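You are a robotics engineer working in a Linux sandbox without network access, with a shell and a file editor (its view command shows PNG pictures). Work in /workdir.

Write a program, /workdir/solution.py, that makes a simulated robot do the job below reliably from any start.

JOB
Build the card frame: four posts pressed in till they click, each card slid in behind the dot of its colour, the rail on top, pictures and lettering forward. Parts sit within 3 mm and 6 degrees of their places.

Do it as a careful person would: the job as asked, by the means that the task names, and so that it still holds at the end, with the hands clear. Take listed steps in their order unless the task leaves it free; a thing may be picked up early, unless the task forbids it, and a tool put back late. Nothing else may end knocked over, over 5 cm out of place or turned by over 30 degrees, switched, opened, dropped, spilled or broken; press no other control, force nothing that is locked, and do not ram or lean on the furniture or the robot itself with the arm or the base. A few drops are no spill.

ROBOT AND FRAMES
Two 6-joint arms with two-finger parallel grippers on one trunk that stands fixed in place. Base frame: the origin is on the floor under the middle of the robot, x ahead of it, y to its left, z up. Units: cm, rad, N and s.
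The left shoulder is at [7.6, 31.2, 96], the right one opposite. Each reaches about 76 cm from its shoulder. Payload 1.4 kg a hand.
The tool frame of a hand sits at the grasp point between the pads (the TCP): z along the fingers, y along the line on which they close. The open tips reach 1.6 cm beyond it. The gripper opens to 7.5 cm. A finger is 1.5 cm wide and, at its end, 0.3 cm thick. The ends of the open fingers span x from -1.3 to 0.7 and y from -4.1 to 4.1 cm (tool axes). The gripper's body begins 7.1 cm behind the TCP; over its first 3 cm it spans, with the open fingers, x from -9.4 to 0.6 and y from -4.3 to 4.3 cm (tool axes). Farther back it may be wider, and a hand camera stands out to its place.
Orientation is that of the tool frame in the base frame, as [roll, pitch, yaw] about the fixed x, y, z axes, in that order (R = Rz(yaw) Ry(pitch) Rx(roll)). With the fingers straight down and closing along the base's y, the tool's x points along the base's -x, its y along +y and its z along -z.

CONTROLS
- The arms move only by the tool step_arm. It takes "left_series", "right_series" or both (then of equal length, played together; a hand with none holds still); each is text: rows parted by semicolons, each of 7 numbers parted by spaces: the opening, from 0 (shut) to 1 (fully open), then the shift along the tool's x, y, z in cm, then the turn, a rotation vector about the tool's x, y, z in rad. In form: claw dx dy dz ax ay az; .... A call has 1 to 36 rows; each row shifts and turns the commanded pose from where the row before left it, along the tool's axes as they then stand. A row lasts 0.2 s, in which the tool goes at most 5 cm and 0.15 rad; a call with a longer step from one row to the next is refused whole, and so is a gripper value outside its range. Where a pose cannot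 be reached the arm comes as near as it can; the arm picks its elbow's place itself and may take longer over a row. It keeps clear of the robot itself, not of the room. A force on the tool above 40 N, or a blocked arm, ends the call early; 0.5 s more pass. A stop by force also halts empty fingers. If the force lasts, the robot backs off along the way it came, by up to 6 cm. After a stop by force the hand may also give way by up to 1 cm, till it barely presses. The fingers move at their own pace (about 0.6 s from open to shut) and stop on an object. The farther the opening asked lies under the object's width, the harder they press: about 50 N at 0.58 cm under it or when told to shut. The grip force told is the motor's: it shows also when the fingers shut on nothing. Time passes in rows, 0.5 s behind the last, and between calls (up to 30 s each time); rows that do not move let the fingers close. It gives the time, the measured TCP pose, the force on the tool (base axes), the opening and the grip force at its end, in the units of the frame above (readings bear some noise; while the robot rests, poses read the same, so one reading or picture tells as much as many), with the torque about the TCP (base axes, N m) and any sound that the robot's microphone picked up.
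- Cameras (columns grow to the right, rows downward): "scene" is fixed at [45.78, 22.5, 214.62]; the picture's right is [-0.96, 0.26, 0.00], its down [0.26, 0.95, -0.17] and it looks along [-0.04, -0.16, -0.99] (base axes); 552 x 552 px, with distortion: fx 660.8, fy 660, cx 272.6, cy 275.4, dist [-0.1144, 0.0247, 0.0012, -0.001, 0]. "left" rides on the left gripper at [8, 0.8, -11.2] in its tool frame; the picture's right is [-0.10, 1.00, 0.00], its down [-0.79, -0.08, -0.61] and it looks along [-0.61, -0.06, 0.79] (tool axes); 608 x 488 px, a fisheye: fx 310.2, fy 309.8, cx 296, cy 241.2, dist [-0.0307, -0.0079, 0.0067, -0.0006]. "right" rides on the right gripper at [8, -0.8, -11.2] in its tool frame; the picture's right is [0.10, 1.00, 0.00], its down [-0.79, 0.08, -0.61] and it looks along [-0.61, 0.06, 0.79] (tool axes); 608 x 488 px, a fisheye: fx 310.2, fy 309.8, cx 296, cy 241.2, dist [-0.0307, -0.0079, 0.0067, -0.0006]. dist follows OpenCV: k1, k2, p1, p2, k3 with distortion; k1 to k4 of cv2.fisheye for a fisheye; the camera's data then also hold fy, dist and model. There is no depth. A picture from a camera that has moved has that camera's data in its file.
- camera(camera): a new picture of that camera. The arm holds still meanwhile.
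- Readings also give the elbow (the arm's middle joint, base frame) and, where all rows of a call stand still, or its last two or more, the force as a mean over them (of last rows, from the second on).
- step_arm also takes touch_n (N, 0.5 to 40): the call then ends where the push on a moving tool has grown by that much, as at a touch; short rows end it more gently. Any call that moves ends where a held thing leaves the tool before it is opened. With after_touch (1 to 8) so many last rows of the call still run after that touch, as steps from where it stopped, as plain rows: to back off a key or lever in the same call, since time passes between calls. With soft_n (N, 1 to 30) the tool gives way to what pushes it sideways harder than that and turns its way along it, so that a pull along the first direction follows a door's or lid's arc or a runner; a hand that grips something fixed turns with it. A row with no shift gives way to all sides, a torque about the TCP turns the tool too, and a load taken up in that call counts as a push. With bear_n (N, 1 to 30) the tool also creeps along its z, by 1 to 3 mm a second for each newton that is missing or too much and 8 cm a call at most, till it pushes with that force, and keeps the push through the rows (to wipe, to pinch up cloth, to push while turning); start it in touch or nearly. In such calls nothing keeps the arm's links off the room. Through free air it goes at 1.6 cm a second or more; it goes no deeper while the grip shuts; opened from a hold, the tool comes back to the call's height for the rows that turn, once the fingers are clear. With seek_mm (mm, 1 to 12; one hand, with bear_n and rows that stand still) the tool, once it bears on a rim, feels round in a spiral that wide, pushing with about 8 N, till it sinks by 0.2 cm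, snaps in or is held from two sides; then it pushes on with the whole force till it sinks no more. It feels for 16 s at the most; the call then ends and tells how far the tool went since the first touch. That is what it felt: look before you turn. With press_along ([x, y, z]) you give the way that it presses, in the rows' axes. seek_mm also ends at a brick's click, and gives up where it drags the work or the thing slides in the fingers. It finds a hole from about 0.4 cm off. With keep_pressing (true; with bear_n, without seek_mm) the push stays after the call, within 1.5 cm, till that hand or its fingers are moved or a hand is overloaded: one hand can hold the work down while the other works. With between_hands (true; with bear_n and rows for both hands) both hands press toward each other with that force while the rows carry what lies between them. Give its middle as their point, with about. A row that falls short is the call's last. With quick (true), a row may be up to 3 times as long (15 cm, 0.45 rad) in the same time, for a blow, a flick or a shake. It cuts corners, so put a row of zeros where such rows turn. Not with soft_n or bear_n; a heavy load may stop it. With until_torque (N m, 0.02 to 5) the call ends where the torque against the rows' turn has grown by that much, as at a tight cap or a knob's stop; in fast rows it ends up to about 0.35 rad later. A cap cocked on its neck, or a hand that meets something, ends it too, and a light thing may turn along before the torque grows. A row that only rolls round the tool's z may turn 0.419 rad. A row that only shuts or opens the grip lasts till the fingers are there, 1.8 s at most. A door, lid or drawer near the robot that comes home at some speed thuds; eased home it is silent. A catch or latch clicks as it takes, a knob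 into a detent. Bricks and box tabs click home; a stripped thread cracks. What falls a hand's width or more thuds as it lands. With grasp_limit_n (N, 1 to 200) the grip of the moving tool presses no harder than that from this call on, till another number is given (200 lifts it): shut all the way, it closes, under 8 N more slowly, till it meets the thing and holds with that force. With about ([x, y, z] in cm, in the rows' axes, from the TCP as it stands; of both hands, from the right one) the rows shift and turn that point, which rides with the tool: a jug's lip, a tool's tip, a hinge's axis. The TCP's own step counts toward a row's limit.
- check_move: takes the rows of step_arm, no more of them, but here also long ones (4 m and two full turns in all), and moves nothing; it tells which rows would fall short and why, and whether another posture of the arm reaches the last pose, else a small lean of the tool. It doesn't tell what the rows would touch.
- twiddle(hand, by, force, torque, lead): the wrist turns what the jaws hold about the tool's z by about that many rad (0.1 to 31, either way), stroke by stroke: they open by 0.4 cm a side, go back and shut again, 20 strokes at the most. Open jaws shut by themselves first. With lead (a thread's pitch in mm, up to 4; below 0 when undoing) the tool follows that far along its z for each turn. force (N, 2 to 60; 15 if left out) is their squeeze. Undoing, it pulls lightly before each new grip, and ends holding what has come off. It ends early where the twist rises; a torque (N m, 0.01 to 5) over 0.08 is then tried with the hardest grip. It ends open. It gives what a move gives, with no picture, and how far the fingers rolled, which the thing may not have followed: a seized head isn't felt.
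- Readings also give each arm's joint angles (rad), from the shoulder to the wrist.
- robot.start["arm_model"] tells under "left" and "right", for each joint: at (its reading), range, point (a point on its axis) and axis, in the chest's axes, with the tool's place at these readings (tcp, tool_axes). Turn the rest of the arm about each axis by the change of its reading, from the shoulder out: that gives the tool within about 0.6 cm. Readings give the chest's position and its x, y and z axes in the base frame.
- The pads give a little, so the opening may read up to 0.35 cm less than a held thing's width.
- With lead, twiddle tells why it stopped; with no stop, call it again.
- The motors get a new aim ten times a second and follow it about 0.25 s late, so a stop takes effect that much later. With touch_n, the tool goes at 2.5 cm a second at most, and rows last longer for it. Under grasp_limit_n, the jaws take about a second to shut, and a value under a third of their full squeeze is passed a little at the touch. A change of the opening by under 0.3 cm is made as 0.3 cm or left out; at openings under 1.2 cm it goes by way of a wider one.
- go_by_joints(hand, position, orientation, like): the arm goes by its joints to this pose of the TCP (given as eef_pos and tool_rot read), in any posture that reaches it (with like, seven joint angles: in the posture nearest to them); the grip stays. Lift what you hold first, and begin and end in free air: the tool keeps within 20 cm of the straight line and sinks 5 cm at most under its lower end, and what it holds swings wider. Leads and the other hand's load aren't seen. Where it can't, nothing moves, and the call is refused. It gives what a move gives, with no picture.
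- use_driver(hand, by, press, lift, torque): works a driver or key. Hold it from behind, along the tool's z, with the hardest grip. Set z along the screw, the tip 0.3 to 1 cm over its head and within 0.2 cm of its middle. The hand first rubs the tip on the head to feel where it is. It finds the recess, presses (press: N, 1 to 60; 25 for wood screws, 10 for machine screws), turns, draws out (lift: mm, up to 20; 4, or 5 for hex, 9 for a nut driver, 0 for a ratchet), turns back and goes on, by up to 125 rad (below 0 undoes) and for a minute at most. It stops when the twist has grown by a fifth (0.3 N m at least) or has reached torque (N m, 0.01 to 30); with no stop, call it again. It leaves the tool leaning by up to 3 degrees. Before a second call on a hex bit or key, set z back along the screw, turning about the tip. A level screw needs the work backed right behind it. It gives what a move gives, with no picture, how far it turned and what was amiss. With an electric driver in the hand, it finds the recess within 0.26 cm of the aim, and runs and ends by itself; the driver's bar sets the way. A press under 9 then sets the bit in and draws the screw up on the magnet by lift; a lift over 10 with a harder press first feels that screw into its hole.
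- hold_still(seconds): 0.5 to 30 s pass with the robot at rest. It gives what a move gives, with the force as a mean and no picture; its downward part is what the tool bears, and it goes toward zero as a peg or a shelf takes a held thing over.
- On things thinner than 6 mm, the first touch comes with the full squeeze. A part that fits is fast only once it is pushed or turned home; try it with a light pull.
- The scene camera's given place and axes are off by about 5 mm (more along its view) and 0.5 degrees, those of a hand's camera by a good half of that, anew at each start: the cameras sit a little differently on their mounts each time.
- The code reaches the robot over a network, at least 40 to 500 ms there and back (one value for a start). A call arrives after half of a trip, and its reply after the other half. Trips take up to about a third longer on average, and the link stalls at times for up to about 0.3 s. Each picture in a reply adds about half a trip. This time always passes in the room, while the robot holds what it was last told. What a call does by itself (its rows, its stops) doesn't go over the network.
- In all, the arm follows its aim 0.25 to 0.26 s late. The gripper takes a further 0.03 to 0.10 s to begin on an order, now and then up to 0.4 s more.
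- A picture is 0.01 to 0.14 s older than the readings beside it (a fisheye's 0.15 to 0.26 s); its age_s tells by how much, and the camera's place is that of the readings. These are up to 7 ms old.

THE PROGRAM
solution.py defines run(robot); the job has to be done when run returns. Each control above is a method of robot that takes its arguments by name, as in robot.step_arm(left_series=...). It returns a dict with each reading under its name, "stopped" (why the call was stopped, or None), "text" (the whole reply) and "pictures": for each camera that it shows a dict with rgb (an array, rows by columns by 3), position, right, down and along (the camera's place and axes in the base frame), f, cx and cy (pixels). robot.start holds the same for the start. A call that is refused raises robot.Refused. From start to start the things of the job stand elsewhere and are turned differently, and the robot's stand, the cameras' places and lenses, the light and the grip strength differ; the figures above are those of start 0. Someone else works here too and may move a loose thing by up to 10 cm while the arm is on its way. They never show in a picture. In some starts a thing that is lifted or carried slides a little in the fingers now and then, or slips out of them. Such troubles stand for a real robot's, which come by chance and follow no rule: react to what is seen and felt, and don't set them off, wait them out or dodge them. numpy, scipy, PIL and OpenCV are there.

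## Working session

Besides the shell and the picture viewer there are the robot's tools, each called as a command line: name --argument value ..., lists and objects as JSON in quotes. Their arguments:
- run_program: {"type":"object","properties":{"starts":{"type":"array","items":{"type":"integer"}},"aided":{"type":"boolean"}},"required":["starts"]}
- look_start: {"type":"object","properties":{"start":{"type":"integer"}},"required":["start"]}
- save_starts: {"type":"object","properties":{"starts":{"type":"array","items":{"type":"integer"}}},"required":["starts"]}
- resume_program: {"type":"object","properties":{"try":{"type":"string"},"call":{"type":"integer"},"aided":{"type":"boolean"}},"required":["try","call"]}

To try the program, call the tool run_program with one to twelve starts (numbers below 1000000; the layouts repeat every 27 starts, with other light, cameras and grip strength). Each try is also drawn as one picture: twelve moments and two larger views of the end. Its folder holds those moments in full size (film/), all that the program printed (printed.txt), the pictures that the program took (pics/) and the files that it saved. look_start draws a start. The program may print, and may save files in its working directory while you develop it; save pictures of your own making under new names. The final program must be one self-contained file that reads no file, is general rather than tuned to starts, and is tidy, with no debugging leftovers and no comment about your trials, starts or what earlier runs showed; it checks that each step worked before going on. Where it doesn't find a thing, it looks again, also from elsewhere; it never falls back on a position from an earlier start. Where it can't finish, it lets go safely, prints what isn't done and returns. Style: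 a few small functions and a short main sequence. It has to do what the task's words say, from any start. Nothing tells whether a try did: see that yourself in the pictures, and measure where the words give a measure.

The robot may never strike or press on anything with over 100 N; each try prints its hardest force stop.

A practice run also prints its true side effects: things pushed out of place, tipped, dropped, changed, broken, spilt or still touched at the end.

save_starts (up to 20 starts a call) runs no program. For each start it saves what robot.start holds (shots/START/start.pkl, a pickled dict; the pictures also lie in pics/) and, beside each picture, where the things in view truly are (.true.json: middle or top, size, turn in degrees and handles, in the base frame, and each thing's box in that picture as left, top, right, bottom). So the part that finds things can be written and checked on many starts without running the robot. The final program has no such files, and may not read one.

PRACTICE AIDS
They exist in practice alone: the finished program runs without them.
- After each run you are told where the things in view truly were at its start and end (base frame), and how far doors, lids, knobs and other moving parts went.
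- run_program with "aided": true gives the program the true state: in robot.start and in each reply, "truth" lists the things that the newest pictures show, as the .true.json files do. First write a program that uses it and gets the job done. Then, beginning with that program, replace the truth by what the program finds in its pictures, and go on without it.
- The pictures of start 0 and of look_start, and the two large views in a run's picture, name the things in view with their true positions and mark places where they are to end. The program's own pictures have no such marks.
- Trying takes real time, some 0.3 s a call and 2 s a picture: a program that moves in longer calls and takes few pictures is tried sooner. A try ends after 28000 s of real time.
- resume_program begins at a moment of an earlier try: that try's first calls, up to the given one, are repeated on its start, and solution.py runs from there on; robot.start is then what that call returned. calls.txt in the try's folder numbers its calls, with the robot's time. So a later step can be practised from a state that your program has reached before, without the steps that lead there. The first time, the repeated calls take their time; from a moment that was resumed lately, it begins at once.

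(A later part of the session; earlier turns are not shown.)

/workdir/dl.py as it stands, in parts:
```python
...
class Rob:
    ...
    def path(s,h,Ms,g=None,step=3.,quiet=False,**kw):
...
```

run_program --starts '[524,525,526,527,528,529,530,531,532,533,534,535]'

```text
start 524: the program ran to its end; ended at 559 s after 349 calls; force stops 0; side effects: none; picture: runs/052_start524/film.png
truly, at the start (base frame, cm): frame base middle [49.0, -14.8, 76.1], turned -93.0 degrees; prize card middle [48.0, -41.2, 81.1], turned -96.0 degrees; prize card middle [42.2, -38.2, 81.1], turned -96.0 degrees; prize card middle [36.0, -39.9, 81.1], turned -96.0 degrees; frame rail middle [41.0, -12.2, 75.8], turned -93.0 degrees; grooved post middle [38.1, 13.8, 82.4], turned -64.0 degrees; grooved post middle [47.1, 18.1, 82.4], turned -64.0 degrees; grooved post middle [40.5, 8.8, 82.4], turned -64.0 degrees; grooved post middle [49.5, 13.1, 82.4], turned -64.0 degrees; card holder middle [42.1, -39.4, 76.3], turned -96.0 degrees; block battery middle [58.5, -28.5, 75.8], turned -90.0 degrees; plastic drawer tag middle [57.0, -38.0, 75.3], turned -90.0 degrees; battery tester test button middle [62.7, -19.0, 77.8], slid to -0.0 (shut 0.0, open 0.3); tag printer clear button middle [62.4, -38.2, 78.8], slid to -0.0 (shut 0.0, open 0.3); post holder middle [43.8, 13.5, 76.1], turned -64.0 degrees; transfer coaster middle [61.5, 43.0, 76.0], turned -3.0 degrees
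truly, at the end (base frame, cm): frame base middle [48.9, -14.8, 76.1], turned -93.0 degrees; prize card middle [48.0, -41.2, 81.1], turned -96.0 degrees; prize card middle [42.2, -38.2, 81.1], turned -96.0 degrees; prize card middle [36.0, -39.9, 81.1], turned -96.0 degrees; frame rail middle [41.0, -12.2, 75.8], turned -93.0 degrees; grooved post middle [48.7, -19.0, 82.5], turned 87.0 degrees; grooved post middle [48.2, -27.4, 82.5], turned -93.0 degrees; grooved post middle [49.2, -10.6, 82.5], turned -93.0 degrees; grooved post middle [49.6, -2.2, 82.5], turned -93.0 degrees; card holder middle [42.1, -39.4, 76.3], turned -96.0 degrees; plastic drawer tag middle [57.0, -46.0, 75.3], turned -90.0 degrees; plastic drawer tag middle [57.0, -38.0, 75.3], turned -90.0 degrees
truly, parts that move: battery tester test button slides from 0 (shut) to 3 (open) mm: -0 at the start, -0 to -0 on the way, -0 at the end; tag printer clear button slides from 0 (shut) to 3 (open) mm: -0 at the start, -0 to -0 on the way, -0 at the end; tag printer print button slides from 0 (shut) to 3 (open) mm: -0 at the start, -0 to -0 on the way, -0 at the end; card scanner scan button slides from 0 (shut) to 3 (open) mm: -0 at the start, -0 to -0 on the way, -0 at the end; tag printer m button slides from 0 (shut) to 3 (open) mm: -0 at the start, -0 to -0 on the way, -0 at the end
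Setback: the right arm was stopped (stopped in row 7 (right hand): the held thing left the tool; the commanded pose is now the measured one)
Setback: the right arm was stopped (out of reach)
Setback: the right hand does not get to its goal
Setback: the post has not clicked
Setback: the post has not clicked
Setback: the post has not clicked
Setback: the post has not clicked
Setback: the post has not clicked
Setback: the post has not clicked
Not done: a post, the green card, the red card, the blue card, the rail

start 525: the program ran to its end; ended at 694 s after 358 calls; force stops 0; side effects: none; picture: runs/052_start525/film.png
truly, at the start (base frame, cm): frame base middle [50.8, 0.5, 76.1], turned 96.0 degrees; prize card middle [53.5, -25.6, 81.1], turned -86.0 degrees; prize card middle [47.3, -23.5, 81.1], turned -86.0 degrees; prize card middle [41.5, -26.3, 81.1], turned -86.0 degrees; frame rail middle [39.1, -1.1, 75.8], turned -82.0 degrees; grooved post middle [40.5, 33.4, 82.4], turned -101.0 degrees; grooved post middle [50.3, 31.5, 82.4], turned -101.0 degrees; grooved post middle [39.4, 27.9, 82.4], turned -101.0 degrees; grooved post middle [49.2, 26.0, 82.4], turned -101.0 degrees; post holder middle [44.9, 29.7, 76.1], turned -101.0 degrees; card holder middle [47.4, -24.7, 76.3], turned -86.0 degrees; cased trading card middle [66.0, 22.5, 75.3], turned -90.0 degrees; colored pencil middle [69.0, 11.4, 83.3], turned 0.0 degrees; cased trading card middle [66.0, 31.0, 75.3], turned -91.0 degrees; quarter coin middle [64.3, -43.4, 75.5], turned 4.0 degrees; quarter coin middle [64.3, -47.0, 75.5], turned -174.0 degrees
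truly, at the end (base frame, cm): frame base middle [37.7, -1.7, 76.1], turned 90.0 degrees; prize card middle [37.7, -10.2, 82.3], turned 89.0 degrees; prize card middle [37.8, -1.6, 82.3], turned 90.0 degrees; prize card middle [37.8, 6.8, 82.3], turned 90.0 degrees; frame rail middle [37.7, -1.8, 88.5], turned 90.0 degrees; grooved post middle [37.8, 2.5, 82.5], turned -90.0 degrees; grooved post middle [37.7, -5.9, 82.5], turned 90.0 degrees; grooved post middle [37.8, 10.9, 82.5], turned 89.0 degrees; grooved post middle [37.6, -14.3, 82.5], turned 90.0 degrees; post holder middle [44.9, 29.7, 76.1], turned -101.0 degrees; card holder middle [47.4, -24.7, 76.3], turned -86.0 degrees
truly, parts that move: tag printer clear button slides from 0 (shut) to 3 (open) mm: -0 at the start, -0 to -0 on the way, -0 at the end; battery tester test button slides from 0 (shut) to 3 (open) mm: -0 at the start, -0 to -0 on the way, -0 at the end; card scanner scan button slides from 0 (shut) to 3 (open) mm: -0 at the start, -0 to -0 on the way, -0 at the end; paint mixer run button slides from 0 (shut) to 3 (open) mm: -0 at the start, -0 to -0 on the way, -0 at the end; mixer cup turns from 0 (shut) to 360 (open) degrees: 0 at the start, 0 to 0 on the way, 0 at the end; tag printer print button slides from 0 (shut) to 3 (open) mm: -0 at the start, -0 to -0 on the way, -0 at the end; tag printer r button slides from 0 (shut) to 3 (open) mm: -0 at the start, -0 to -0 on the way, -0 at the end; tag printer o button slides from 0 (shut) to 3 (open) mm: -0 at the start, -0 to -0 on the way, -0 at the end

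start 526: the program ran to its end; ended at 544 s after 308 calls; force stops 0; side effects: none; picture: runs/052_start526/film.png
truly, at the start (base frame, cm): frame base middle [47.6, -8.4, 76.1], turned -91.0 degrees; prize card middle [49.5, -39.4, 81.1], turned -97.0 degrees; prize card middle [43.9, -36.2, 81.1], turned -97.0 degrees; prize card middle [37.7, -37.8, 81.1], turned -97.0 degrees; frame rail middle [33.2, -9.3, 75.8], turned -96.0 degrees; grooved post middle [35.5, 19.7, 82.4], turned -98.0 degrees; grooved post middle [45.4, 18.3, 82.4], turned -98.0 degrees; grooved post middle [34.7, 14.2, 82.4], turned -98.0 degrees; grooved post middle [44.6, 12.8, 82.4], turned -98.0 degrees; card holder middle [43.8, -37.4, 76.3], turned -97.0 degrees; block battery middle [58.5, -23.5, 75.8], turned -90.0 degrees; plastic drawer tag middle [57.0, -33.0, 75.3], turned -90.0 degrees; battery tester test button middle [62.7, -14.0, 77.8], slid to -0.0 (shut 0.0, open 0.3); tag printer clear button middle [62.4, -33.2, 78.8], slid to -0.0 (shut 0.0, open 0.3); block battery middle [63.5, -23.5, 75.8], turned -90.0 degrees; post holder middle [40.1, 16.2, 76.1], turned -98.0 degrees
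truly, at the end (base frame, cm): frame base middle [41.1, -11.8, 76.1], turned -100.0 degrees; prize card middle [42.6, -3.6, 82.3], turned -100.0 degrees; prize card middle [41.2, -11.8, 82.3], turned -100.0 degrees; prize card middle [39.7, -20.1, 82.3], turned -100.0 degrees; frame rail middle [41.2, -11.8, 88.5], turned -100.0 degrees; grooved post middle [43.3, 0.6, 82.5], turned -100.0 degrees; grooved post middle [41.9, -7.7, 82.5], turned -100.0 degrees; grooved post middle [40.4, -15.9, 82.5], turned -100.0 degrees; grooved post middle [39.0, -24.2, 82.5], turned -100.0 degrees; card holder middle [43.8, -37.4, 76.3], turned -97.0 degrees; plastic drawer tag middle [57.0, -41.0, 75.3], turned -90.0 degrees; post holder middle [40.0, 16.1, 76.1], turned -99.0 degrees; quarter coin middle [59.3, -53.4, 75.5], turned 4.0 degrees; tag printer print button middle [62.4, -44.8, 78.8], slid to -0.0 (shut 0.0, open 0.3); quarter coin middle [59.3, -57.0, 75.5], turned -174.0 degrees; plastic drawer tag middle [57.0, -33.0, 75.3], turned -90.0 degrees
truly, parts that move: battery tester test button slides from 0 (shut) to 3 (open) mm: -0 at the start, -0 to -0 on the way, -0 at the end; tag printer clear button slides from 0 (shut) to 3 (open) mm: -0 at the start, -0 to -0 on the way, -0 at the end; tag printer m button slides from 0 (shut) to 3 (open) mm: -0 at the start, -0 to -0 on the way, -0 at the end; tag printer print button slides from 0 (shut) to 3 (open) mm: -0 at the start, -0 to -0 on the way, -0 at the end; tag printer r button slides from 0 (shut) to 3 (open) mm: -0 at the start, -0 to -0 on the way, -0 at the end; tag printer o button slides from 0 (shut) to 3 (open) mm: -0 at the start, -0 to -0 on the way, -0 at the end; tag printer s button slides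 from 0 (shut) to 3 (open) mm: -0 at the start, -0 to -0 on the way, -0 at the end
Setback: the right arm was stopped (out of reach)

start 527: the program ran to its end; ended at 531 s after 303 calls; force stops 0; side effects: none; picture: runs/052_start527/film.png
truly, at the start (base frame, cm): frame base middle [52.5, 1.1, 76.1], turned -103.0 degrees; prize card middle [53.3, -27.3, 81.1], turned -87.0 degrees; prize card middle [47.2, -25.1, 81.1], turned -87.0 degrees; prize card middle [41.3, -27.8, 81.1], turned -87.0 degrees; frame rail middle [40.9, -0.1, 75.8], turned -87.0 degrees; grooved post middle [43.7, 33.5, 82.4], turned -109.0 degrees; grooved post middle [53.1, 30.2, 82.4], turned -109.0 degrees; grooved post middle [41.9, 28.2, 82.4], turned -109.0 degrees; grooved post middle [51.3, 24.9, 82.4], turned -109.0 degrees; post holder middle [47.5, 29.2, 76.1], turned -109.0 degrees; card holder middle [47.3, -26.3, 76.3], turned -87.0 degrees; colored pencil middle [69.0, 11.4, 83.3], turned 0.0 degrees; cased trading card middle [66.0, 22.5, 75.3], turned -90.0 degrees; colored pencil middle [71.5, 7.1, 83.3], turned 0.0 degrees; cased trading card middle [66.0, 31.0, 75.3], turned -91.0 degrees
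truly, at the end (base frame, cm): frame base middle [40.6, -3.1, 76.1], turned -87.0 degrees; prize card middle [40.2, 5.2, 82.3], turned -87.0 degrees; prize card middle [40.6, -3.2, 82.3], turned -87.0 degrees; prize card middle [41.0, -11.5, 82.3], turned -87.0 degrees; frame rail middle [40.6, -3.0, 88.5], turned -87.0 degrees; grooved post middle [40.4, 1.1, 82.5], turned -87.0 degrees; grooved post middle [40.8, -7.3, 82.5], turned 93.0 degrees; grooved post middle [40.0, 9.5, 82.5], turned -87.0 degrees; grooved post middle [41.2, -15.6, 82.5], turned 93.0 degrees; post holder middle [47.5, 29.2, 76.1], turned -109.0 degrees; card holder middle [46.1, -27.3, 76.3], turned -105.0 degrees
truly, parts that move: battery tester test button slides from 0 (shut) to 3 (open) mm: -0 at the start, -0 to -0 on the way, -0 at the end; heat press power switch turns from 0 (shut) to 50 (open) degrees: -0 at the start, -0 to -0 on the way, -0 at the end; mixer cup turns from 0 (shut) to 360 (open) degrees: 0 at the start, 0 to 0 on the way, 0 at the end; paint mixer run button slides from 0 (shut) to 3 (open) mm: -0 at the start, -0 to -0 on the way, -0 at the end; tag printer clear button slides from 0 (shut) to 3 (open) mm: -0 at the start, -0 to -0 on the way, -0 at the end; tag printer print button slides from 0 (shut) to 3 (open) mm: -0 at the start, -0 to -0 on the way, -0 at the end; tag printer r button slides from 0 (shut) to 3 (open) mm: -0 at the start, -0 to -0 on the way, -0 at the end; tag printer m button slides from 0 (shut) to 3 (open) mm: -0 at the start, -0 to -0 on the way, -0 at the end

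start 528: the program ran to its end; ended at 661 s after 313 calls; force stops 0; side effects: none; picture: runs/052_start528/film.png
truly, at the start (base frame, cm): frame base middle [52.7, -3.9, 76.1], turned -80.0 degrees; prize card middle [52.9, -28.9, 81.1], turned -65.0 degrees; prize card middle [46.5, -29.3, 81.1], turned -65.0 degrees; prize card middle [42.0, -34.0, 81.1], turned -65.0 degrees; frame rail middle [39.8, -1.5, 75.8], turned -82.0 degrees; grooved post middle [42.0, 29.1, 82.4], turned -112.0 degrees; grooved post middle [51.3, 25.3, 82.4], turned -112.0 degrees; grooved post middle [39.9, 23.9, 82.4], turned -112.0 degrees; grooved post middle [49.1, 20.1, 82.4], turned -112.0 degrees; post holder middle [45.6, 24.6, 76.1], turned -112.0 degrees; card holder middle [47.0, -30.4, 76.3], turned -65.0 degrees; block battery middle [63.5, -18.5, 75.8], turned -90.0 degrees; plastic drawer tag middle [62.0, -28.0, 75.3], turned -90.0 degrees; colored pencil middle [69.0, 6.4, 83.3], turned 0.0 degrees; cased trading card middle [66.0, 17.5, 75.3], turned -90.0 degrees; battery tester test button middle [67.7, -9.0, 77.8], slid to -0.0 (shut 0.0, open 0.3)
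truly, at the end (base frame, cm): frame base middle [39.4, -8.3, 76.1], turned -87.0 degrees; prize card middle [38.9, 0.1, 82.3], turned -87.0 degrees; prize card middle [39.4, -8.2, 82.3], turned -87.0 degrees; prize card middle [39.8, -16.7, 82.3], turned -87.0 degrees; frame rail middle [39.3, -8.3, 88.5], turned -87.0 degrees; grooved post middle [40.1, -20.9, 82.5], turned -86.0 degrees; grooved post middle [39.6, -12.5, 82.5], turned 93.0 degrees; grooved post middle [39.1, -4.1, 82.5], turned -87.0 degrees; grooved post middle [38.7, 4.3, 82.5], turned 93.0 degrees; card holder middle [43.9, -31.5, 76.3], turned -89.0 degrees; post holder middle [45.6, 24.6, 76.1], turned -112.0 degrees
truly, parts that move: battery tester test button slides from 0 (shut) to 3 (open) mm: -0 at the start, -0 to -0 on the way, -0 at the end; tag printer clear button slides from 0 (shut) to 3 (open) mm: -0 at the start, -0 to -0 on the way, -0 at the end; paint mixer run button slides from 0 (shut) to 3 (open) mm: -0 at the start, -0 to -0 on the way, -0 at the end; tag printer print button slides from 0 (shut) to 3 (open) mm: -0 at the start, -0 to -0 on the way, -0 at the end; tag printer o button slides from 0 (shut) to 3 (open) mm: -0 at the start, -0 to -0 on the way, -0 at the end; tag printer r button slides from 0 (shut) to 3 (open) mm: -0 at the start, -0 to -0 on the way, -0 at the end; tag printer s button slides from 0 (shut) to 3 (open) mm: -0 at the start, -0 to -0 on the way, -0 at the end; heat press power switch turns from 0 (shut) to 50 (open) degrees: -0 at the start, -0 to -0 on the way, -0 at the end

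start 529: the program ran to its end; ended at 549 s after 295 calls; force stops 0; side effects: none; picture: runs/052_start529/film.png
truly, at the start (base frame, cm): frame base middle [51.9, 2.5, 76.1], turned 104.0 degrees; prize card middle [55.8, -26.4, 81.1], turned -86.0 degrees; prize card middle [49.7, -24.4, 81.1], turned -86.0 degrees; prize card middle [43.8, -27.2, 81.1], turned -86.0 degrees; frame rail middle [38.6, -0.7, 75.8], turned -83.0 degrees; grooved post middle [43.4, 30.0, 82.4], turned -72.0 degrees; grooved post middle [52.8, 33.1, 82.4], turned -72.0 degrees; grooved post middle [45.1, 24.7, 82.4], turned -72.0 degrees; grooved post middle [54.6, 27.8, 82.4], turned -72.0 degrees; card holder middle [49.7, -25.6, 76.3], turned -86.0 degrees; post holder middle [49.0, 28.9, 76.1], turned -72.0 degrees; quarter coin middle [64.3, -43.4, 75.5], turned 4.0 degrees; plastic drawer tag middle [62.0, -31.0, 75.3], turned -90.0 degrees; quarter coin middle [64.3, -47.0, 75.5], turned -174.0 degrees; nickel coin middle [64.3, -50.6, 75.5], turned -3.0 degrees
truly, at the end (base frame, cm): frame base middle [37.6, -2.0, 76.1], turned 88.0 degrees; prize card middle [37.2, -10.3, 82.3], turned 88.0 degrees; prize card middle [37.6, -1.9, 82.3], turned 88.0 degrees; prize card middle [37.9, 6.5, 82.3], turned 88.0 degrees; frame rail middle [37.6, -2.0, 88.5], turned 88.0 degrees; grooved post middle [37.8, 2.2, 82.5], turned -92.0 degrees; grooved post middle [37.4, -6.2, 82.5], turned -92.0 degrees; grooved post middle [38.1, 10.6, 82.5], turned -92.0 degrees; grooved post middle [37.1, -14.6, 82.5], turned -92.0 degrees; card holder middle [47.4, -27.0, 76.3], turned -62.0 degrees; post holder middle [49.0, 28.9, 76.1], turned -72.0 degrees
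truly, parts that move: tag printer clear button slides from 0 (shut) to 3 (open) mm: -0 at the start, -0 to -0 on the way, -0 at the end; battery tester test button slides from 0 (shut) to 3 (open) mm: -0 at the start, -0 to -0 on the way, -0 at the end; paint mixer run button slides from 0 (shut) to 3 (open) mm: -0 at the start, -0 to -0 on the way, -0 at the end; mixer cup turns from 0 (shut) to 360 (open) degrees: 0 at the start, 0 to 0 on the way, 0 at the end; card scanner scan button slides from 0 (shut) to 3 (open) mm: -0 at the start, -0 to -0 on the way, -0 at the end; tag printer print button slides from 0 (shut) to 3 (open) mm: -0 at the start, -0 to -0 on the way, -0 at the end; tag printer r button slides from 0 (shut) to 3 (open) mm: -0 at the start, -0 to -0 on the way, -0 at the end; tag printer s button slides from 0 (shut) to 3 (open) mm: -0 at the start, -0 to -0 on the way, -0 at the end

start 530: the program ran to its end; ended at 569 s after 271 calls; force stops 0; side effects: none; picture: runs/052_start530/film.png
truly, at the start (base frame, cm): frame base middle [49.3, -9.8, 76.1], turned -90.0 degrees; prize card middle [48.0, -34.5, 81.1], turned -88.0 degrees; prize card middle [42.0, -32.3, 81.1], turned -88.0 degrees; prize card middle [36.0, -34.9, 81.1], turned -88.0 degrees; frame rail middle [37.9, -3.3, 75.8], turned -78.0 degrees; grooved post middle [32.9, 22.2, 82.4], turned -89.0 degrees; grooved post middle [42.9, 22.4, 82.4], turned -89.0 degrees; grooved post middle [33.0, 16.6, 82.4], turned -89.0 degrees; grooved post middle [43.0, 16.8, 82.4], turned -89.0 degrees; post holder middle [38.0, 19.5, 76.1], turned -89.0 degrees; card holder middle [42.0, -33.5, 76.3], turned -88.0 degrees; block battery middle [58.5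, -23.5, 75.8], turned -90.0 degrees; cased trading card middle [61.0, 12.5, 75.3], turned -90.0 degrees; colored pencil middle [64.0, 1.4, 83.3], turned 0.0 degrees; battery tester test button middle [62.7, -14.0, 77.8], slid to -0.0 (shut 0.0, open 0.3); cased trading card middle [61.0, 21.0, 75.3], turned -91.0 degrees
truly, at the end (base frame, cm): frame base middle [33.0, -2.2, 76.1], turned -91.0 degrees; prize card middle [33.1, 6.1, 82.3], turned -91.0 degrees; prize card middle [32.9, -2.2, 82.3], turned -91.0 degrees; prize card middle [32.8, -10.7, 82.3], turned -91.0 degrees; frame rail middle [33.0, -2.2, 88.5], turned -91.0 degrees; grooved post middle [32.7, -14.8, 82.5], turned -91.0 degrees; grooved post middle [33.1, 2.0, 82.5], turned -91.0 degrees; grooved post middle [32.9, -6.4, 82.5], turned -91.0 degrees; grooved post middle [33.3, 10.4, 82.5], turned -92.0 degrees; card holder middle [42.0, -33.5, 76.3], turned -88.0 degrees; post holder middle [37.9, 19.5, 76.1], turned -89.0 degrees; plastic drawer tag middle [57.0, -41.0, 75.3], turned -90.0 degrees; plastic drawer tag middle [57.0, -33.0, 75.3], turned -90.0 degrees
truly, parts that move: battery tester test button slides from 0 (shut) to 3 (open) mm: -0 at the start, -0 to -0 on the way, -0 at the end; tag printer print button slides from 0 (shut) to 3 (open) mm: -0 at the start, -0 to -0 on the way, -0 at the end; paint mixer run button slides from 0 (shut) to 3 (open) mm: -0 at the start, -0 to -0 on the way, -0 at the end; heat press power switch turns from 0 (shut) to 50 (open) degrees: -0 at the start, -0 to -0 on the way, -0 at the end; tag printer clear button slides from 0 (shut) to 3 (open) mm: -0 at the start, -0 to -0 on the way, -0 at the end; tag printer m button slides from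 0 (shut) to 3 (open) mm: -0 at the start, -0 to -0 on the way, -0 at the end; tag printer o button slides from 0 (shut) to 3 (open) mm: -0 at the start, -0 to -0 on the way, -0 at the end; tag printer r button slides from 0 (shut) to 3 (open) mm: -0 at the start, -0 to -0 on the way, -0 at the end

start 531: the program ran to its end; ended at 495 s after 280 calls; force stops 0; side effects: none; picture: runs/052_start531/film.png
truly, at the start (base frame, cm): frame base middle [44.9, 0.8, 76.1], turned -96.0 degrees; prize card middle [50.7, -27.4, 81.1], turned -94.0 degrees; prize card middle [44.9, -24.7, 81.1], turned -94.0 degrees; prize card middle [38.7, -26.7, 81.1], turned -94.0 degrees; frame rail middle [35.0, -0.5, 75.8], turned -88.0 degrees; grooved post middle [40.0, 29.4, 82.4], turned -81.0 degrees; grooved post middle [49.9, 31.0, 82.4], turned -81.0 degrees; grooved post middle [40.9, 23.9, 82.4], turned -81.0 degrees; grooved post middle [50.8, 25.5, 82.4], turned -81.0 degrees; post holder middle [45.4, 27.5, 76.1], turned -81.0 degrees; colored pencil middle [64.0, 11.4, 83.3], turned 0.0 degrees; cased trading card middle [61.0, 22.5, 75.3], turned -90.0 degrees; cased trading card middle [61.0, 31.0, 75.3], turned -91.0 degrees; card holder middle [44.8, -25.9, 76.3], turned -94.0 degrees; colored pencil middle [66.5, 7.1, 83.3], turned 0.0 degrees; colored pencil middle [69.0, 11.5, 83.3], turned 0.0 degrees
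truly, at the end (base frame, cm): frame base middle [36.5, -2.1, 76.1], turned -87.0 degrees; prize card middle [36.0, 6.2, 82.3], turned -87.0 degrees; prize card middle [36.5, -2.1, 82.3], turned -87.0 degrees; prize card middle [37.0, -10.4, 82.3], turned -87.0 degrees; frame rail middle [36.5, -2.1, 88.5], turned -87.0 degrees; grooved post middle [36.2, 2.1, 82.5], turned -87.0 degrees; grooved post middle [36.7, -6.3, 82.5], turned -87.0 degrees; grooved post middle [35.8, 10.5, 82.5], turned -87.0 degrees; grooved post middle [37.2, -14.7, 82.5], turned -86.0 degrees; card holder middle [44.8, -25.9, 76.3], turned -94.0 degrees; post holder middle [45.4, 27.5, 76.1], turned -81.0 degrees; quarter coin middle [59.3, -47.0, 75.5], turned -174.0 degrees; quarter coin middle [59.3, -43.4, 75.5], turned 4.0 degrees; nickel coin middle [59.3, -50.6, 75.5], turned -3.0 degrees; plastic drawer tag middle [57.0, -31.0, 75.3], turned -90.0 degrees; sponge middle [61.5, 43.0, 76.5]
truly, parts that move: battery tester test button slides from 0 (shut) to 3 (open) mm: -0 at the start, -0 to -0 on the way, -0 at the end; tag printer clear button slides from 0 (shut) to 3 (open) mm: -0 at the start, -0 to -0 on the way, -0 at the end; card scanner scan button slides from 0 (shut) to 3 (open) mm: -0 at the start, -0 to -0 on the way, -0 at the end; tag printer m button slides from 0 (shut) to 3 (open) mm: -0 at the start, -0 to -0 on the way, -0 at the end; paint mixer run button slides from 0 (shut) to 3 (open) mm: -0 at the start, -0 to -0 on the way, -0 at the end; mixer cup turns from 0 (shut) to 360 (open) degrees: 0 at the start, 0 to 0 on the way, 0 at the end; tag printer print button slides from 0 (shut) to 3 (open) mm: -0 at the start, -0 to -0 on the way, -0 at the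 end; tag printer o button slides from 0 (shut) to 3 (open) mm: -0 at the start, -0 to -0 on the way, -0 at the end

start 532: the program ran to its end; ended at 711 s after 352 calls; force stops 0; side effects: none; picture: runs/052_start532/film.png
truly, at the start (base frame, cm): frame base middle [51.3, -4.3, 76.1], turned -91.0 degrees; prize card middle [54.6, -31.4, 81.1], turned -89.0 degrees; prize card middle [48.5, -29.1, 81.1], turned -89.0 degrees; prize card middle [42.6, -31.6, 81.1], turned -89.0 degrees; frame rail middle [43.4, 0.5, 75.8], turned -96.0 degrees; grooved post middle [44.8, 28.2, 82.4], turned -92.0 degrees; grooved post middle [54.8, 27.9, 82.4], turned -92.0 degrees; grooved post middle [44.7, 22.6, 82.4], turned -92.0 degrees; grooved post middle [54.6, 22.3, 82.4], turned -92.0 degrees; card holder middle [48.6, -30.3, 76.3], turned -89.0 degrees; post holder middle [49.7, 25.3, 76.1], turned -92.0 degrees; block battery middle [63.5, -18.5, 75.8], turned -90.0 degrees; plastic drawer tag middle [62.0, -28.0, 75.3], turned -90.0 degrees; battery tester test button middle [67.7, -9.0, 77.8], slid to -0.0 (shut 0.0, open 0.3); block battery middle [68.5, -18.5, 75.8], turned -90.0 degrees; tag printer clear button middle [67.4, -28.2, 78.8], slid to -0.0 (shut 0.0, open 0.3)
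truly, at the end (base frame, cm): frame base middle [42.2, -6.6, 76.1], turned -90.0 degrees; prize card middle [42.2, 1.8, 82.3], turned -91.0 degrees; prize card middle [42.2, -6.5, 82.3], turned -90.0 degrees; prize card middle [42.2, -14.9, 82.3], turned -90.0 degrees; frame rail middle [42.1, -6.5, 88.5], turned -90.0 degrees; grooved post middle [42.2, 6.0, 82.5], turned 90.0 degrees; grooved post middle [42.2, -19.2, 82.5], turned -90.0 degrees; grooved post middle [42.2, -2.4, 82.5], turned -90.0 degrees; grooved post middle [42.2, -10.8, 82.5], turned -90.0 degrees; card holder middle [48.0, -30.5, 76.3], turned -101.0 degrees; post holder middle [49.7, 25.3, 76.1], turned -92.0 degrees
truly, parts that move: battery tester test button slides from 0 (shut) to 3 (open) mm: -0 at the start, -0 to -0 on the way, -0 at the end; tag printer clear button slides from 0 (shut) to 3 (open) mm: -0 at the start, -0 to -0 on the way, -0 at the end; heat press power switch turns from 0 (shut) to 50 (open) degrees: -0 at the start, -0 to -0 on the way, -0 at the end; paint mixer run button slides from 0 (shut) to 3 (open) mm: -0 at the start, -0 to -0 on the way, -0 at the end; mixer cup turns from 0 (shut) to 360 (open) degrees: 0 at the start, 0 to 0 on the way, 0 at the end; card scanner scan button slides from 0 (shut) to 3 (open) mm: -0 at the start, -0 to -0 on the way, -0 at the end; tag printer print button slides from 0 (shut) to 3 (open) mm: -0 at the start, -0 to -0 on the way, -0 at the end; tag printer r button slides from 0 (shut) to 3 (open) mm: -0 at the start, -0 to -0 on the way, -0 at the end

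start 533: the program ran to its end; ended at 470 s after 275 calls; force stops 0; side effects: none; picture: runs/052_start533/film.png
truly, at the start (base frame, cm): frame base middle [47.3, -8.9, 76.1], turned 73.0 degrees; prize card middle [48.4, -33.3, 81.1], turned -74.0 degrees; prize card middle [42.0, -32.6, 81.1], turned -74.0 degrees; prize card middle [36.8, -36.5, 81.1], turned -74.0 degrees; frame rail middle [34.1, -7.3, 75.8], turned -93.0 degrees; grooved post middle [34.3, 17.8, 82.4], turned -77.0 degrees; grooved post middle [44.1, 20.0, 82.4], turned -77.0 degrees; grooved post middle [35.6, 12.3, 82.4], turned -77.0 degrees; grooved post middle [45.3, 14.6, 82.4], turned -77.0 degrees; card holder middle [42.3, -33.8, 76.3], turned -74.0 degrees; block battery middle [58.5, -23.5, 75.8], turned -90.0 degrees; plastic drawer tag middle [57.0, -33.0, 75.3], turned -90.0 degrees; battery tester test button middle [62.7, -14.0, 77.8], slid to -0.0 (shut 0.0, open 0.3); tag printer clear button middle [62.4, -33.2, 78.8], slid to -0.0 (shut 0.0, open 0.3); block battery middle [63.5, -23.5, 75.8], turned -90.0 degrees; post holder middle [39.8, 16.2, 76.1], turned -77.0 degrees
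truly, at the end (base frame, cm): frame base middle [42.9, -9.1, 76.1], turned 95.0 degrees; prize card middle [43.6, -17.5, 82.3], turned 95.0 degrees; prize card middle [42.9, -9.2, 82.3], turned 95.0 degrees; prize card middle [42.1, -0.7, 82.3], turned 95.0 degrees; frame rail middle [42.9, -9.2, 88.5], turned 95.0 degrees; grooved post middle [42.5, -4.9, 82.5], turned -84.0 degrees; grooved post middle [44.0, -21.7, 82.5], turned -85.0 degrees; grooved post middle [43.3, -13.3, 82.5], turned -85.0 degrees; grooved post middle [41.7, 3.4, 82.5], turned -85.0 degrees; card holder middle [42.3, -33.8, 76.3], turned -74.0 degrees; plastic drawer tag middle [57.0, -41.0, 75.3], turned -90.0 degrees; post holder middle [39.8, 16.2, 76.1], turned -77.0 degrees; plastic drawer tag middle [57.0, -33.0, 75.3], turned -90.0 degrees; tag printer print button middle [62.4, -44.8, 78.8], slid to -0.0 (shut 0.0, open 0.3)
truly, parts that move: battery tester test button slides from 0 (shut) to 3 (open) mm: -0 at the start, -0 to -0 on the way, -0 at the end; tag printer clear button slides from 0 (shut) to 3 (open) mm: -0 at the start, -0 to -0 on the way, -0 at the end; tag printer print button slides from 0 (shut) to 3 (open) mm: -0 at the start, -0 to -0 on the way, -0 at the end; tag printer m button slides from 0 (shut) to 3 (open) mm: -0 at the start, -0 to -0 on the way, -0 at the end; tag printer o button slides from 0 (shut) to 3 (open) mm: -0 at the start, -0 to -0 on the way, -0 at the end; tag printer r button slides from 0 (shut) to 3 (open) mm: -0 at the start, -0 to -0 on the way, -0 at the end

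start 534: the program ran to its end; ended at 536 s after 303 calls; force stops 0; side effects: none; picture: runs/052_start534/film.png
truly, at the start (base frame, cm): frame base middle [40.9, -13.8, 76.1], turned -94.0 degrees; prize card middle [45.2, -41.0, 81.1], turned -103.0 degrees; prize card middle [39.9, -37.3, 81.1], turned -103.0 degrees; prize card middle [33.5, -38.3, 81.1], turned -103.0 degrees; frame rail middle [29.7, -12.8, 75.8], turned -95.0 degrees; grooved post middle [30.7, 16.9, 82.4], turned -88.0 degrees; grooved post middle [40.6, 17.2, 82.4], turned -88.0 degrees; grooved post middle [30.8, 11.3, 82.4], turned -88.0 degrees; grooved post middle [40.8, 11.6, 82.4], turned -88.0 degrees; post holder middle [35.7, 14.3, 76.1], turned -88.0 degrees; card holder middle [39.7, -38.5, 76.3], turned -103.0 degrees; block battery middle [53.5, -28.5, 75.8], turned -90.0 degrees; battery tester test button middle [57.7, -19.0, 77.8], slid to -0.0 (shut 0.0, open 0.3); plastic drawer tag middle [52.0, -38.0, 75.3], turned -90.0 degrees; block battery middle [58.5, -28.5, 75.8], turned -90.0 degrees; colored pencil middle [59.0, -3.6, 83.3], turned 0.0 degrees
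truly, at the end (base frame, cm): frame base middle [40.9, -13.8, 76.1], turned -94.0 degrees; prize card middle [41.6, -5.4, 82.3], turned -95.0 degrees; prize card middle [40.9, -13.8, 82.3], turned -95.0 degrees; prize card middle [40.2, -22.1, 82.3], turned -94.0 degrees; frame rail middle [40.8, -13.7, 88.5], turned -94.0 degrees; grooved post middle [41.8, -1.2, 82.5], turned -94.0 degrees; grooved post middle [39.9, -26.3, 82.5], turned -95.0 degrees; grooved post middle [41.2, -9.6, 82.5], turned -94.0 degrees; grooved post middle [40.5, -17.9, 82.5], turned -94.0 degrees; card holder middle [39.7, -38.5, 76.3], turned -103.0 degrees; plastic drawer tag middle [52.0, -46.0, 75.3], turned -90.0 degrees; plastic drawer tag middle [52.0, -38.0, 75.3], turned -90.0 degrees; tag printer print button middle [57.4, -49.8, 78.8], slid to -0.0 (shut 0.0, open 0.3); tag printer clear button middle [57.4, -38.2, 78.8], slid to -0.0 (shut 0.0, open 0.3); transfer coaster middle [56.5, 43.0, 76.0], turned -3.0 degrees; quarter coin middle [54.3, -58.4, 75.5], turned 4.0 degrees
truly, parts that move: battery tester test button slides from 0 (shut) to 3 (open) mm: -0 at the start, -0 to -0 on the way, -0 at the end; tag printer print button slides from 0 (shut) to 3 (open) mm: -0 at the start, -0 to -0 on the way, -0 at the end; tag printer clear button slides from 0 (shut) to 3 (open) mm: -0 at the start, -0 to -0 on the way, -0 at the end; card scanner scan button slides from 0 (shut) to 3 (open) mm: -0 at the start, -0 to -0 on the way, -0 at the end; tag printer m button slides from 0 (shut) to 3 (open) mm: -0 at the start, -0 to -0 on the way, -0 at the end; tag printer o button slides from 0 (shut) to 3 (open) mm: -0 at the start, -0 to -0 on the way, -0 at the end; tag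 printer r button slides from 0 (shut) to 3 (open) mm: -0 at the start, -0 to -0 on the way, -0 at the end
Setback: the right arm was stopped (out of reach)

start 535: the program ran to its end; ended at 470 s after 289 calls; force stops 0; side effects: none; picture: runs/052_start535/film.png
truly, at the start (base frame, cm): frame base middle [49.0, -2.7, 76.1], turned -92.0 degrees; prize card middle [49.7, -32.1, 81.1], turned -83.0 degrees; prize card middle [43.4, -30.5, 81.1], turned -83.0 degrees; prize card middle [37.7, -33.6, 81.1], turned -83.0 degrees; frame rail middle [36.1, 0.0, 75.8], turned -95.0 degrees; grooved post middle [33.1, 26.2, 82.4], turned -91.0 degrees; grooved post middle [43.1, 26.0, 82.4], turned -91.0 degrees; grooved post middle [33.0, 20.6, 82.4], turned -91.0 degrees; grooved post middle [43.0, 20.4, 82.4], turned -91.0 degrees; post holder middle [38.0, 23.3, 76.1], turned -91.0 degrees; card holder middle [43.6, -31.7, 76.3], turned -83.0 degrees; colored pencil middle [64.0, 6.4, 83.3], turned 0.0 degrees; cased trading card middle [61.0, 17.5, 75.3], turned -90.0 degrees; colored pencil middle [66.5, 2.1, 83.3], turned 0.0 degrees; cased trading card middle [61.0, 26.0, 75.3], turned -91.0 degrees; plastic drawer tag middle [57.0, -36.0, 75.3], turned -90.0 degrees
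truly, at the end (base frame, cm): frame base middle [33.3, 0.8, 76.1], turned -90.0 degrees; prize card middle [33.2, 9.1, 82.3], turned -90.0 degrees; prize card middle [33.3, 0.8, 82.3], turned -90.0 degrees; prize card middle [33.3, -7.6, 82.3], turned -90.0 degrees; frame rail middle [33.3, 0.8, 88.5], turned -89.0 degrees; grooved post middle [33.3, 5.0, 82.5], turned -89.0 degrees; grooved post middle [33.3, -3.4, 82.5], turned -89.0 degrees; grooved post middle [33.2, 13.4, 82.5], turned -90.0 degrees; grooved post middle [33.4, -11.8, 82.5], turned -90.0 degrees; card holder middle [43.5, -31.7, 76.3], turned -83.0 degrees; post holder middle [38.0, 23.3, 76.1], turned -91.0 degrees; plastic drawer tag middle [57.0, -36.0, 75.3], turned -90.0 degrees; quarter coin middle [59.3, -48.4, 75.5], turned 4.0 degrees; quarter coin middle [59.3, -52.0, 75.5], turned -174.0 degrees
truly, parts that move: tag printer print button slides from 0 (shut) to 3 (open) mm: -0 at the start, -0 to -0 on the way, -0 at the end; battery tester test button slides from 0 (shut) to 3 (open) mm: -0 at the start, -0 to -0 on the way, -0 at the end; tag printer clear button slides from 0 (shut) to 3 (open) mm: -0 at the start, -0 to -0 on the way, -0 at the end; paint mixer run button slides from 0 (shut) to 3 (open) mm: -0 at the start, -0 to -0 on the way, -0 at the end; mixer cup turns from 0 (shut) to 360 (open) degrees: 0 at the start, 0 to 0 on the way, 0 at the end; tag printer o button slides from 0 (shut) to 3 (open) mm: -0 at the start, -0 to -0 on the way, -0 at the end; tag printer r button slides from 0 (shut) to 3 (open) mm: -0 at the start, -0 to -0 on the way, -0 at the end; tag printer s button slides from 0 (shut) to 3 (open) mm: -0 at the start, -0 to -0 on the way, -0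 at the end
```

```bash
cd /workdir && grep -n "DEV\|log(\|pickle\|truth\|DROPPED" solution.py; sed -n '110,200p' arm.py | grep -v "# DEV"; sed -n '/^def thread/,/^def push_home/p' job.py | grep -v "# DEV"; python3 - <<'EOF'
import glob,os,json
d='runs/052_start524/'
calls=[l.split() for l in open(d+'calls.txt') if l[0].isdigit()]
cams=[c for c in calls if c[3]=='camera']
pics=sorted(glob.glob(d+'pics/*.png'))[3:]
print(len(cams),len(pics))
for c,p in zip(cams,pics):
    n=os.path.basename(p)[:-4]
    if 'scene' in n or 215<int(c[0])<0: print(c[0],c[1],n)
EOF
```

```text
315:    r, g, b = np.moveaxis(np.log(np.maximum(colours, 0) + 0.03), -1, 0)
418:    return np.log(total).sum() / 4 - 0.5 * ((x + prior) ** 2).sum(), x
    def move(self, goal, speed=2.0, lift=0.0, **options):
        """Go to the goal in a straight line, pulling up with the force `lift`."""
        start, way = self.hand.world, twist(self.hand.world, goal)
        count = int(norm(way[:3]) / 1.5 + norm(way[3:]) / 10) + 1
        qs = [self.aim(twisted(start, way * s)) for s in np.linspace(0, 1, count + 1)[1:]]
        self.follow([q + self.lead(q, lift) for q in qs], speed, **options)

    def hover(self, goal, gain):
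        """Back off and come down to the goal, so that each joint trails its order alike every time; learn the rest."""
        q = self.aim(goal)
        down = self.aim(raised(goal, -1)) - q
        lag = np.where(abs(down) > 0.1, np.sign(down), 1) * FRICTION
        order, back = q + self.sag + lag, 3.3 * lag + 0.5 * down
        self.drive([order - s * back for s in (1, 1, 0.75, 0.5, 0.25, 0.1, 0)])
        self.sag += gain * np.clip(q - self.q, -1.5, 1.5)

    def align(self, goal, within):
        """Hover till the hand is right over the goal."""
        for _ in range(5):
            if norm(twist(goal, self.hand.world)[:3] * (1, 1, 0.5)) < within:
                return
            self.hover(goal, 0.9)
        raise Setback(f"the {self.side} hand does not get to its goal")

    def sink(self, depth):
        """Go on down from a hover."""
        self.drive([self.order + self.aim(raised(self.hand.world, -depth)) - self.q], 0.3)

    def grip(self, width):
        self.opening = width
        self.drive([self.order] * 2)

    def lead(self, q, force, point=(0, 0, 0)):
        """How far the soft joints have to be ordered beyond q for this upward force at a point of the tool."""
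        m, jacobian = forward(self.shoulder, q)
        return np.r_[0, 0, np.degrees(force), np.cross(m[:3, :3] @ point, (0, 0, force))] @ jacobian / STIFFNESS

    def press(self, q, force):
        """Push the foot of the load down with this force, from the joint angles q."""
        self.drive([q + self.sag + self.lead(q, -force, moved(self.load.local, (0, 0, self.load.low[2])))], 1.0)
def thread(bench, arm, carrier, seat, rims):
    """Bring the load over its seat and lower it, again and again if it meets a rim, till it has entered."""
    part = arm.load

    def goal(x, y, height):
        return carrier.world @ pose((x, y, height)) @ seat @ inverse(part.local)

    def feet():
        """Where the ends of the part's foot are, from where they belong."""
        ends = np.array([(part.low[0] + 0.85, 0, part.low[2]), (part.high[0] - 0.85, 0, part.low[2])])
        return moved(inverse(carrier.world) @ part.world, ends) - moved(seat, ends)

    def entered():
        return -0.4 < feet()[:, 2].max() < rims[-1] - 0.25 and norm(feet()[:, :2]).max() < 0.3

    if entered():
        return
    bench.travel(arm, goal(0, 0, rims[0] + 2))
    bench.watch(arm)
    bench.look(arm, carrier)
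    arm.hover(goal(0, 0, rims[0] + 0.9), 1)
    middle, drift = 0.04 * arm.outward * carrier.world[1, :2] * (part in bench.cards), np.zeros(2)
    for attempt in range(16):
        target = middle + spiral(attempt)
        aside = target - drift
        for _ in range(3):
            arm.hover(goal(*aside, rims[0] + 0.45), 0.6)
            if norm(feet()[:, :2] - aside).max() < 0.12:
                break
        for rim in rims:
            arm.sink(feet()[:, 2].max() - rim + 0.7)
            if feet()[:, 2].max() > rim - 0.25:
                break
        bench.look(arm, carrier)
        if entered():
            return
        drift += 0.6 * np.clip(feet()[:, :2].mean(0) - target, -0.2, 0.2)
        arm.move(raised(arm.hand.world, rims[0] + 0.4 - feet()[:, 2].min()), 1)
    raise Setback(f"the {part.name} does not go in")


def push_home(arm, goal, grips):
92 92
5 4.6 005_scene
66 110.4 083_scene
203 345.5 238_scene
214 365.6 250_scene
236 396.0 273_scene
259 428.3 297_scene
282 461.2 321_scene
304 493.2 344_scene
328 527.2 369_scene
```

View /workdir/runs/052_start524/film.png

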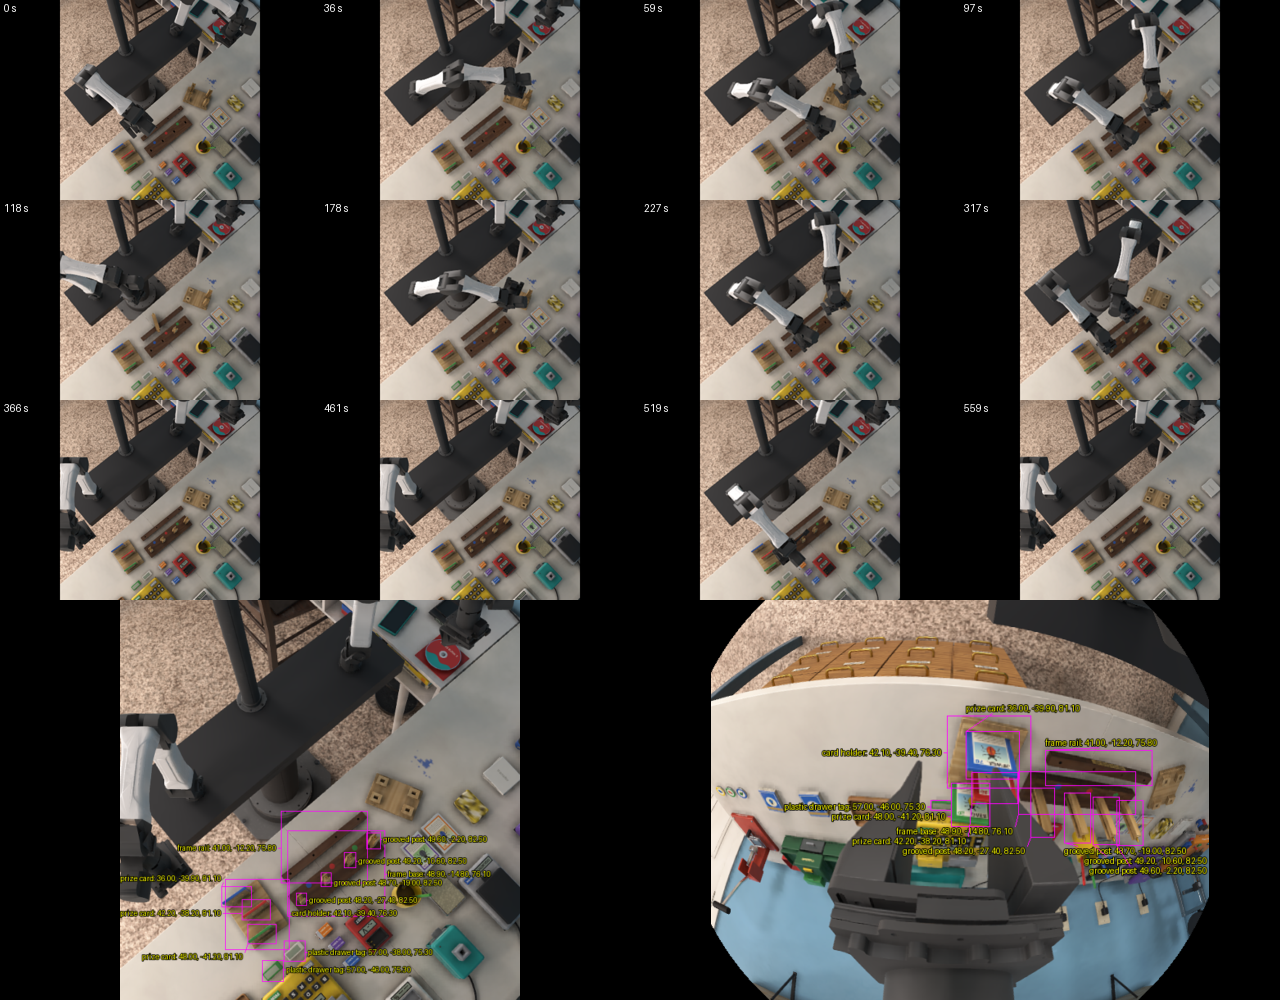

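```bash
cd /workdir && sed -n '178,216p' runs/052_start524/calls.txt | awk '{printf "%s:%s:%s ", $1,$2,substr($4,1,1)}'; echo; grep -h "TEXT" runs/051_start515/log.txt | sort | uniq -c | cut -c1-220; grep -l "out of reach" runs/04[56]*/log.txt; grep -h -B8 -A3 "TEXT.*out of reach" $(grep -l "out of reach" runs/046*/log.txt | head -1) | cut -c1-260 | head -40; cat kin.py | sed -n '1,75p'
```

```text
178:300.5:s 179:305.6:s 180:311.1:s 181:311.2:c 182:311.3:c 183:313.9:s 184:315.9:s 185:317.3:s 186:317.4:c 187:317.5:c 188:319.4:s 189:321.4:s 190:323.0:s 191:323.1:c 192:323.2:c 193:324.6:s 194:327.2:s 195:328.8:s 196:330.4:s 197:332.5:s 198:334.4:s 199:336.0:s 200:337.8:s 201:342.7:s 202:345.4:s 203:345.5:c 204:349.5:s 205:349.6:c 206:351.8:s 207:353.8:s 208:355.8:s 209:357.8:s 210:359.8:s 211:360.6:s 212:362.0:s 213:365.5:s 214:365.6:c 215:368.9:s 216:369.0:c 
      3 TEXT ['heard: snap']
      1 TEXT ['stopped in row 7 (left hand): the held thing left the tool; the commanded pose is now the measured one']
      2 TEXT ['taken']
runs/045_start132/log.txt
runs/046_start291/log.txt
look 34 l t191 0.91 929 base 0.96 218 s0.91 post 0.94 59 s0.95 jump [-0.06  0.09 -0.17  0.12 -0.03 -0.02]
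seen [0.17 0.52 1.08 0.17 0.52 1.08] [ -0.     0.05   8.07 -96.9   96.52  46.25]
hover [-0.1  -0.12] [-0.18 -0.19  1.52 -0.18 -0.19  1.52]
sunk [-0.    0.14  0.83 -0.    0.14  0.83] [-2.4 -0.5  3.8]
look 35 r t204 0.88 677 base 0.93 121 s0.94 post 0.94 132 s0.95 jump [ 0.02  0.08 -0.01 -0.06 -0.14  0.13]
look 36 l t191 0.90 910 base 0.96 215 s0.90 post 0.92 59 s0.93 jump [-0.    0.01 -0.   -0.01 -0.01 -0.01]
seen [-0.05  0.03  0.83 -0.05  0.03  0.83] [ -0.     0.08   8.06 -96.49  96.04  46.94]
press 12 [-0.13 -0.12 -0.16  0.1   0.43  0.13] [4.3 1.3 4.9]
TEXT ["right hand out of reach, approached as far as the arm can: row 5 (row 5: the arm would meet the robot's body; short by 0.8 cm and 0.035 rad)"]
look 37 r t210 0.91 616 post 0.93 136 s0.93 jump [ 0.39 -0.04  0.36  0.07 -0.99 -0.26]
look 38 l t191 0.91 899 post 0.87 67 s0.87 jump [ 0.    0.01 -0.01 -0.01 -0.03  0.01]
TEXT ["right hand out of reach, approached as far as the arm can: row 1 (row 1: the arm would meet the robot's body; short by 1.7 cm and 0.07 rad)"]
SETBACK the right arm was stopped (out of reach)
KEEP state_212.pkl
TRUTH [('base', 40.8, -13.8, 76.1, -95.0, 0), ('card', 45.2, -41.0, 81.1, -103.0, 0), ('card', 39.9, -37.3, 81.1, -103.0, 0), ('card', 33.5, -38.3, 81.1, -103.0, 0), ('rail', 29.7, -12.8, 75.8, -95.0, 0), ('post', 41.8, -1.2, 82.5, -95.0, 0), ('post', 39.8, -2
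from geo import *

# ---------------------------------------------------------------- kinematics

LINKS = [((0, 0, 0), 2), ((2, 0, 0), 1), ((0, 0, 26.4), 1), ((24.5, 0, 6), 1), ((0, 0, -7.4), 0), ((0, 0, 0), 2)]
FLANGE = pose((-4.4, 0, -16.63), (0, 180, 0))
LOWEST, HIGHEST = np.array([-100, -88, -66, -178, -88, -118]), np.array([100, 118, 85, -2, 88, 118])
STIFFNESS = np.array([140, 140, 140, 17.5, 17.5, 17.5])     # N cm per degree
FRICTION = np.array([0.22, 0.8, 0.5, 0.35, 0.3, 0.25])      # degrees by which a joint trails its order


def forward(shoulder, q):
    """The tool's pose and the Jacobian for one or many sets of six joint angles."""
    m, points, axes = pose(shoulder), [], []
    for (offset, axis), angle in zip(LINKS, np.moveaxis(q, -1, 0)):
        m = m @ pose(offset, np.multiply.outer(angle, np.eye(3)[axis]))
        points.append(m[..., :3, 3])
        axes.append(m[..., :3, axis])
    m = m @ FLANGE
    return m, np.moveaxis(np.concatenate([np.radians(np.cross(axes, m[..., :3, 3] - points)), axes], -1), 0, -1)


def joints(shoulder, m):
    """Joint angles for one or many tool poses, and the room left to the arm's limits (about degrees)."""
    x, y, z, at = np.moveaxis(m[..., :3, :], -1, 0)
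    wrist = at - 4.4 * x - 16.63 * z - shoulder
    radial = unit(wrist * (1, 1, 0))
    across = np.cross((0, 0, 1), radial)
    pitch = np.arctan2(-dot(z, radial), -z[..., 2])
    r, h = dot(wrist, radial) - 2 + 7.4 * np.sin(pitch), wrist[..., 2] + 7.4 * np.cos(pitch)
    span, upper, lower = np.hypot(r, h), 26.4, np.hypot(24.5, 6)
    q2 = np.arctan2(r, h) - np.arccos(np.clip((upper ** 2 + span ** 2 - lower ** 2) / (2 * upper * span), -1, 1))
    q3 = np.arccos(np.clip((span ** 2 - upper ** 2 - lower ** 2) / (2 * upper * lower), -1, 1)) - np.arctan2(24.5, 6)
    q = np.degrees(np.stack([np.arctan2(wrist[..., 1], wrist[..., 0]), q2, q3, pitch - q2 - q3,
                             np.arcsin(np.clip(dot(z, across), -1, 1)),
                             np.arctan2(-dot(x, across), dot(y, across))], -1))
    room = np.minimum(np.delete(q - LOWEST, 2, -1).min(-1), (HIGHEST - q).min(-1))
    return q, np.minimum(room, 4 * (upper + lower - span))


def tool(at, yaw=0, tilt=0):
    """Fingers down, turned by yaw, then tilted; a positive tilt lowers the camera's side."""
    return pose(at, (0, 0, yaw)) @ pose(turn=(0, 180 - tilt, 0))
```

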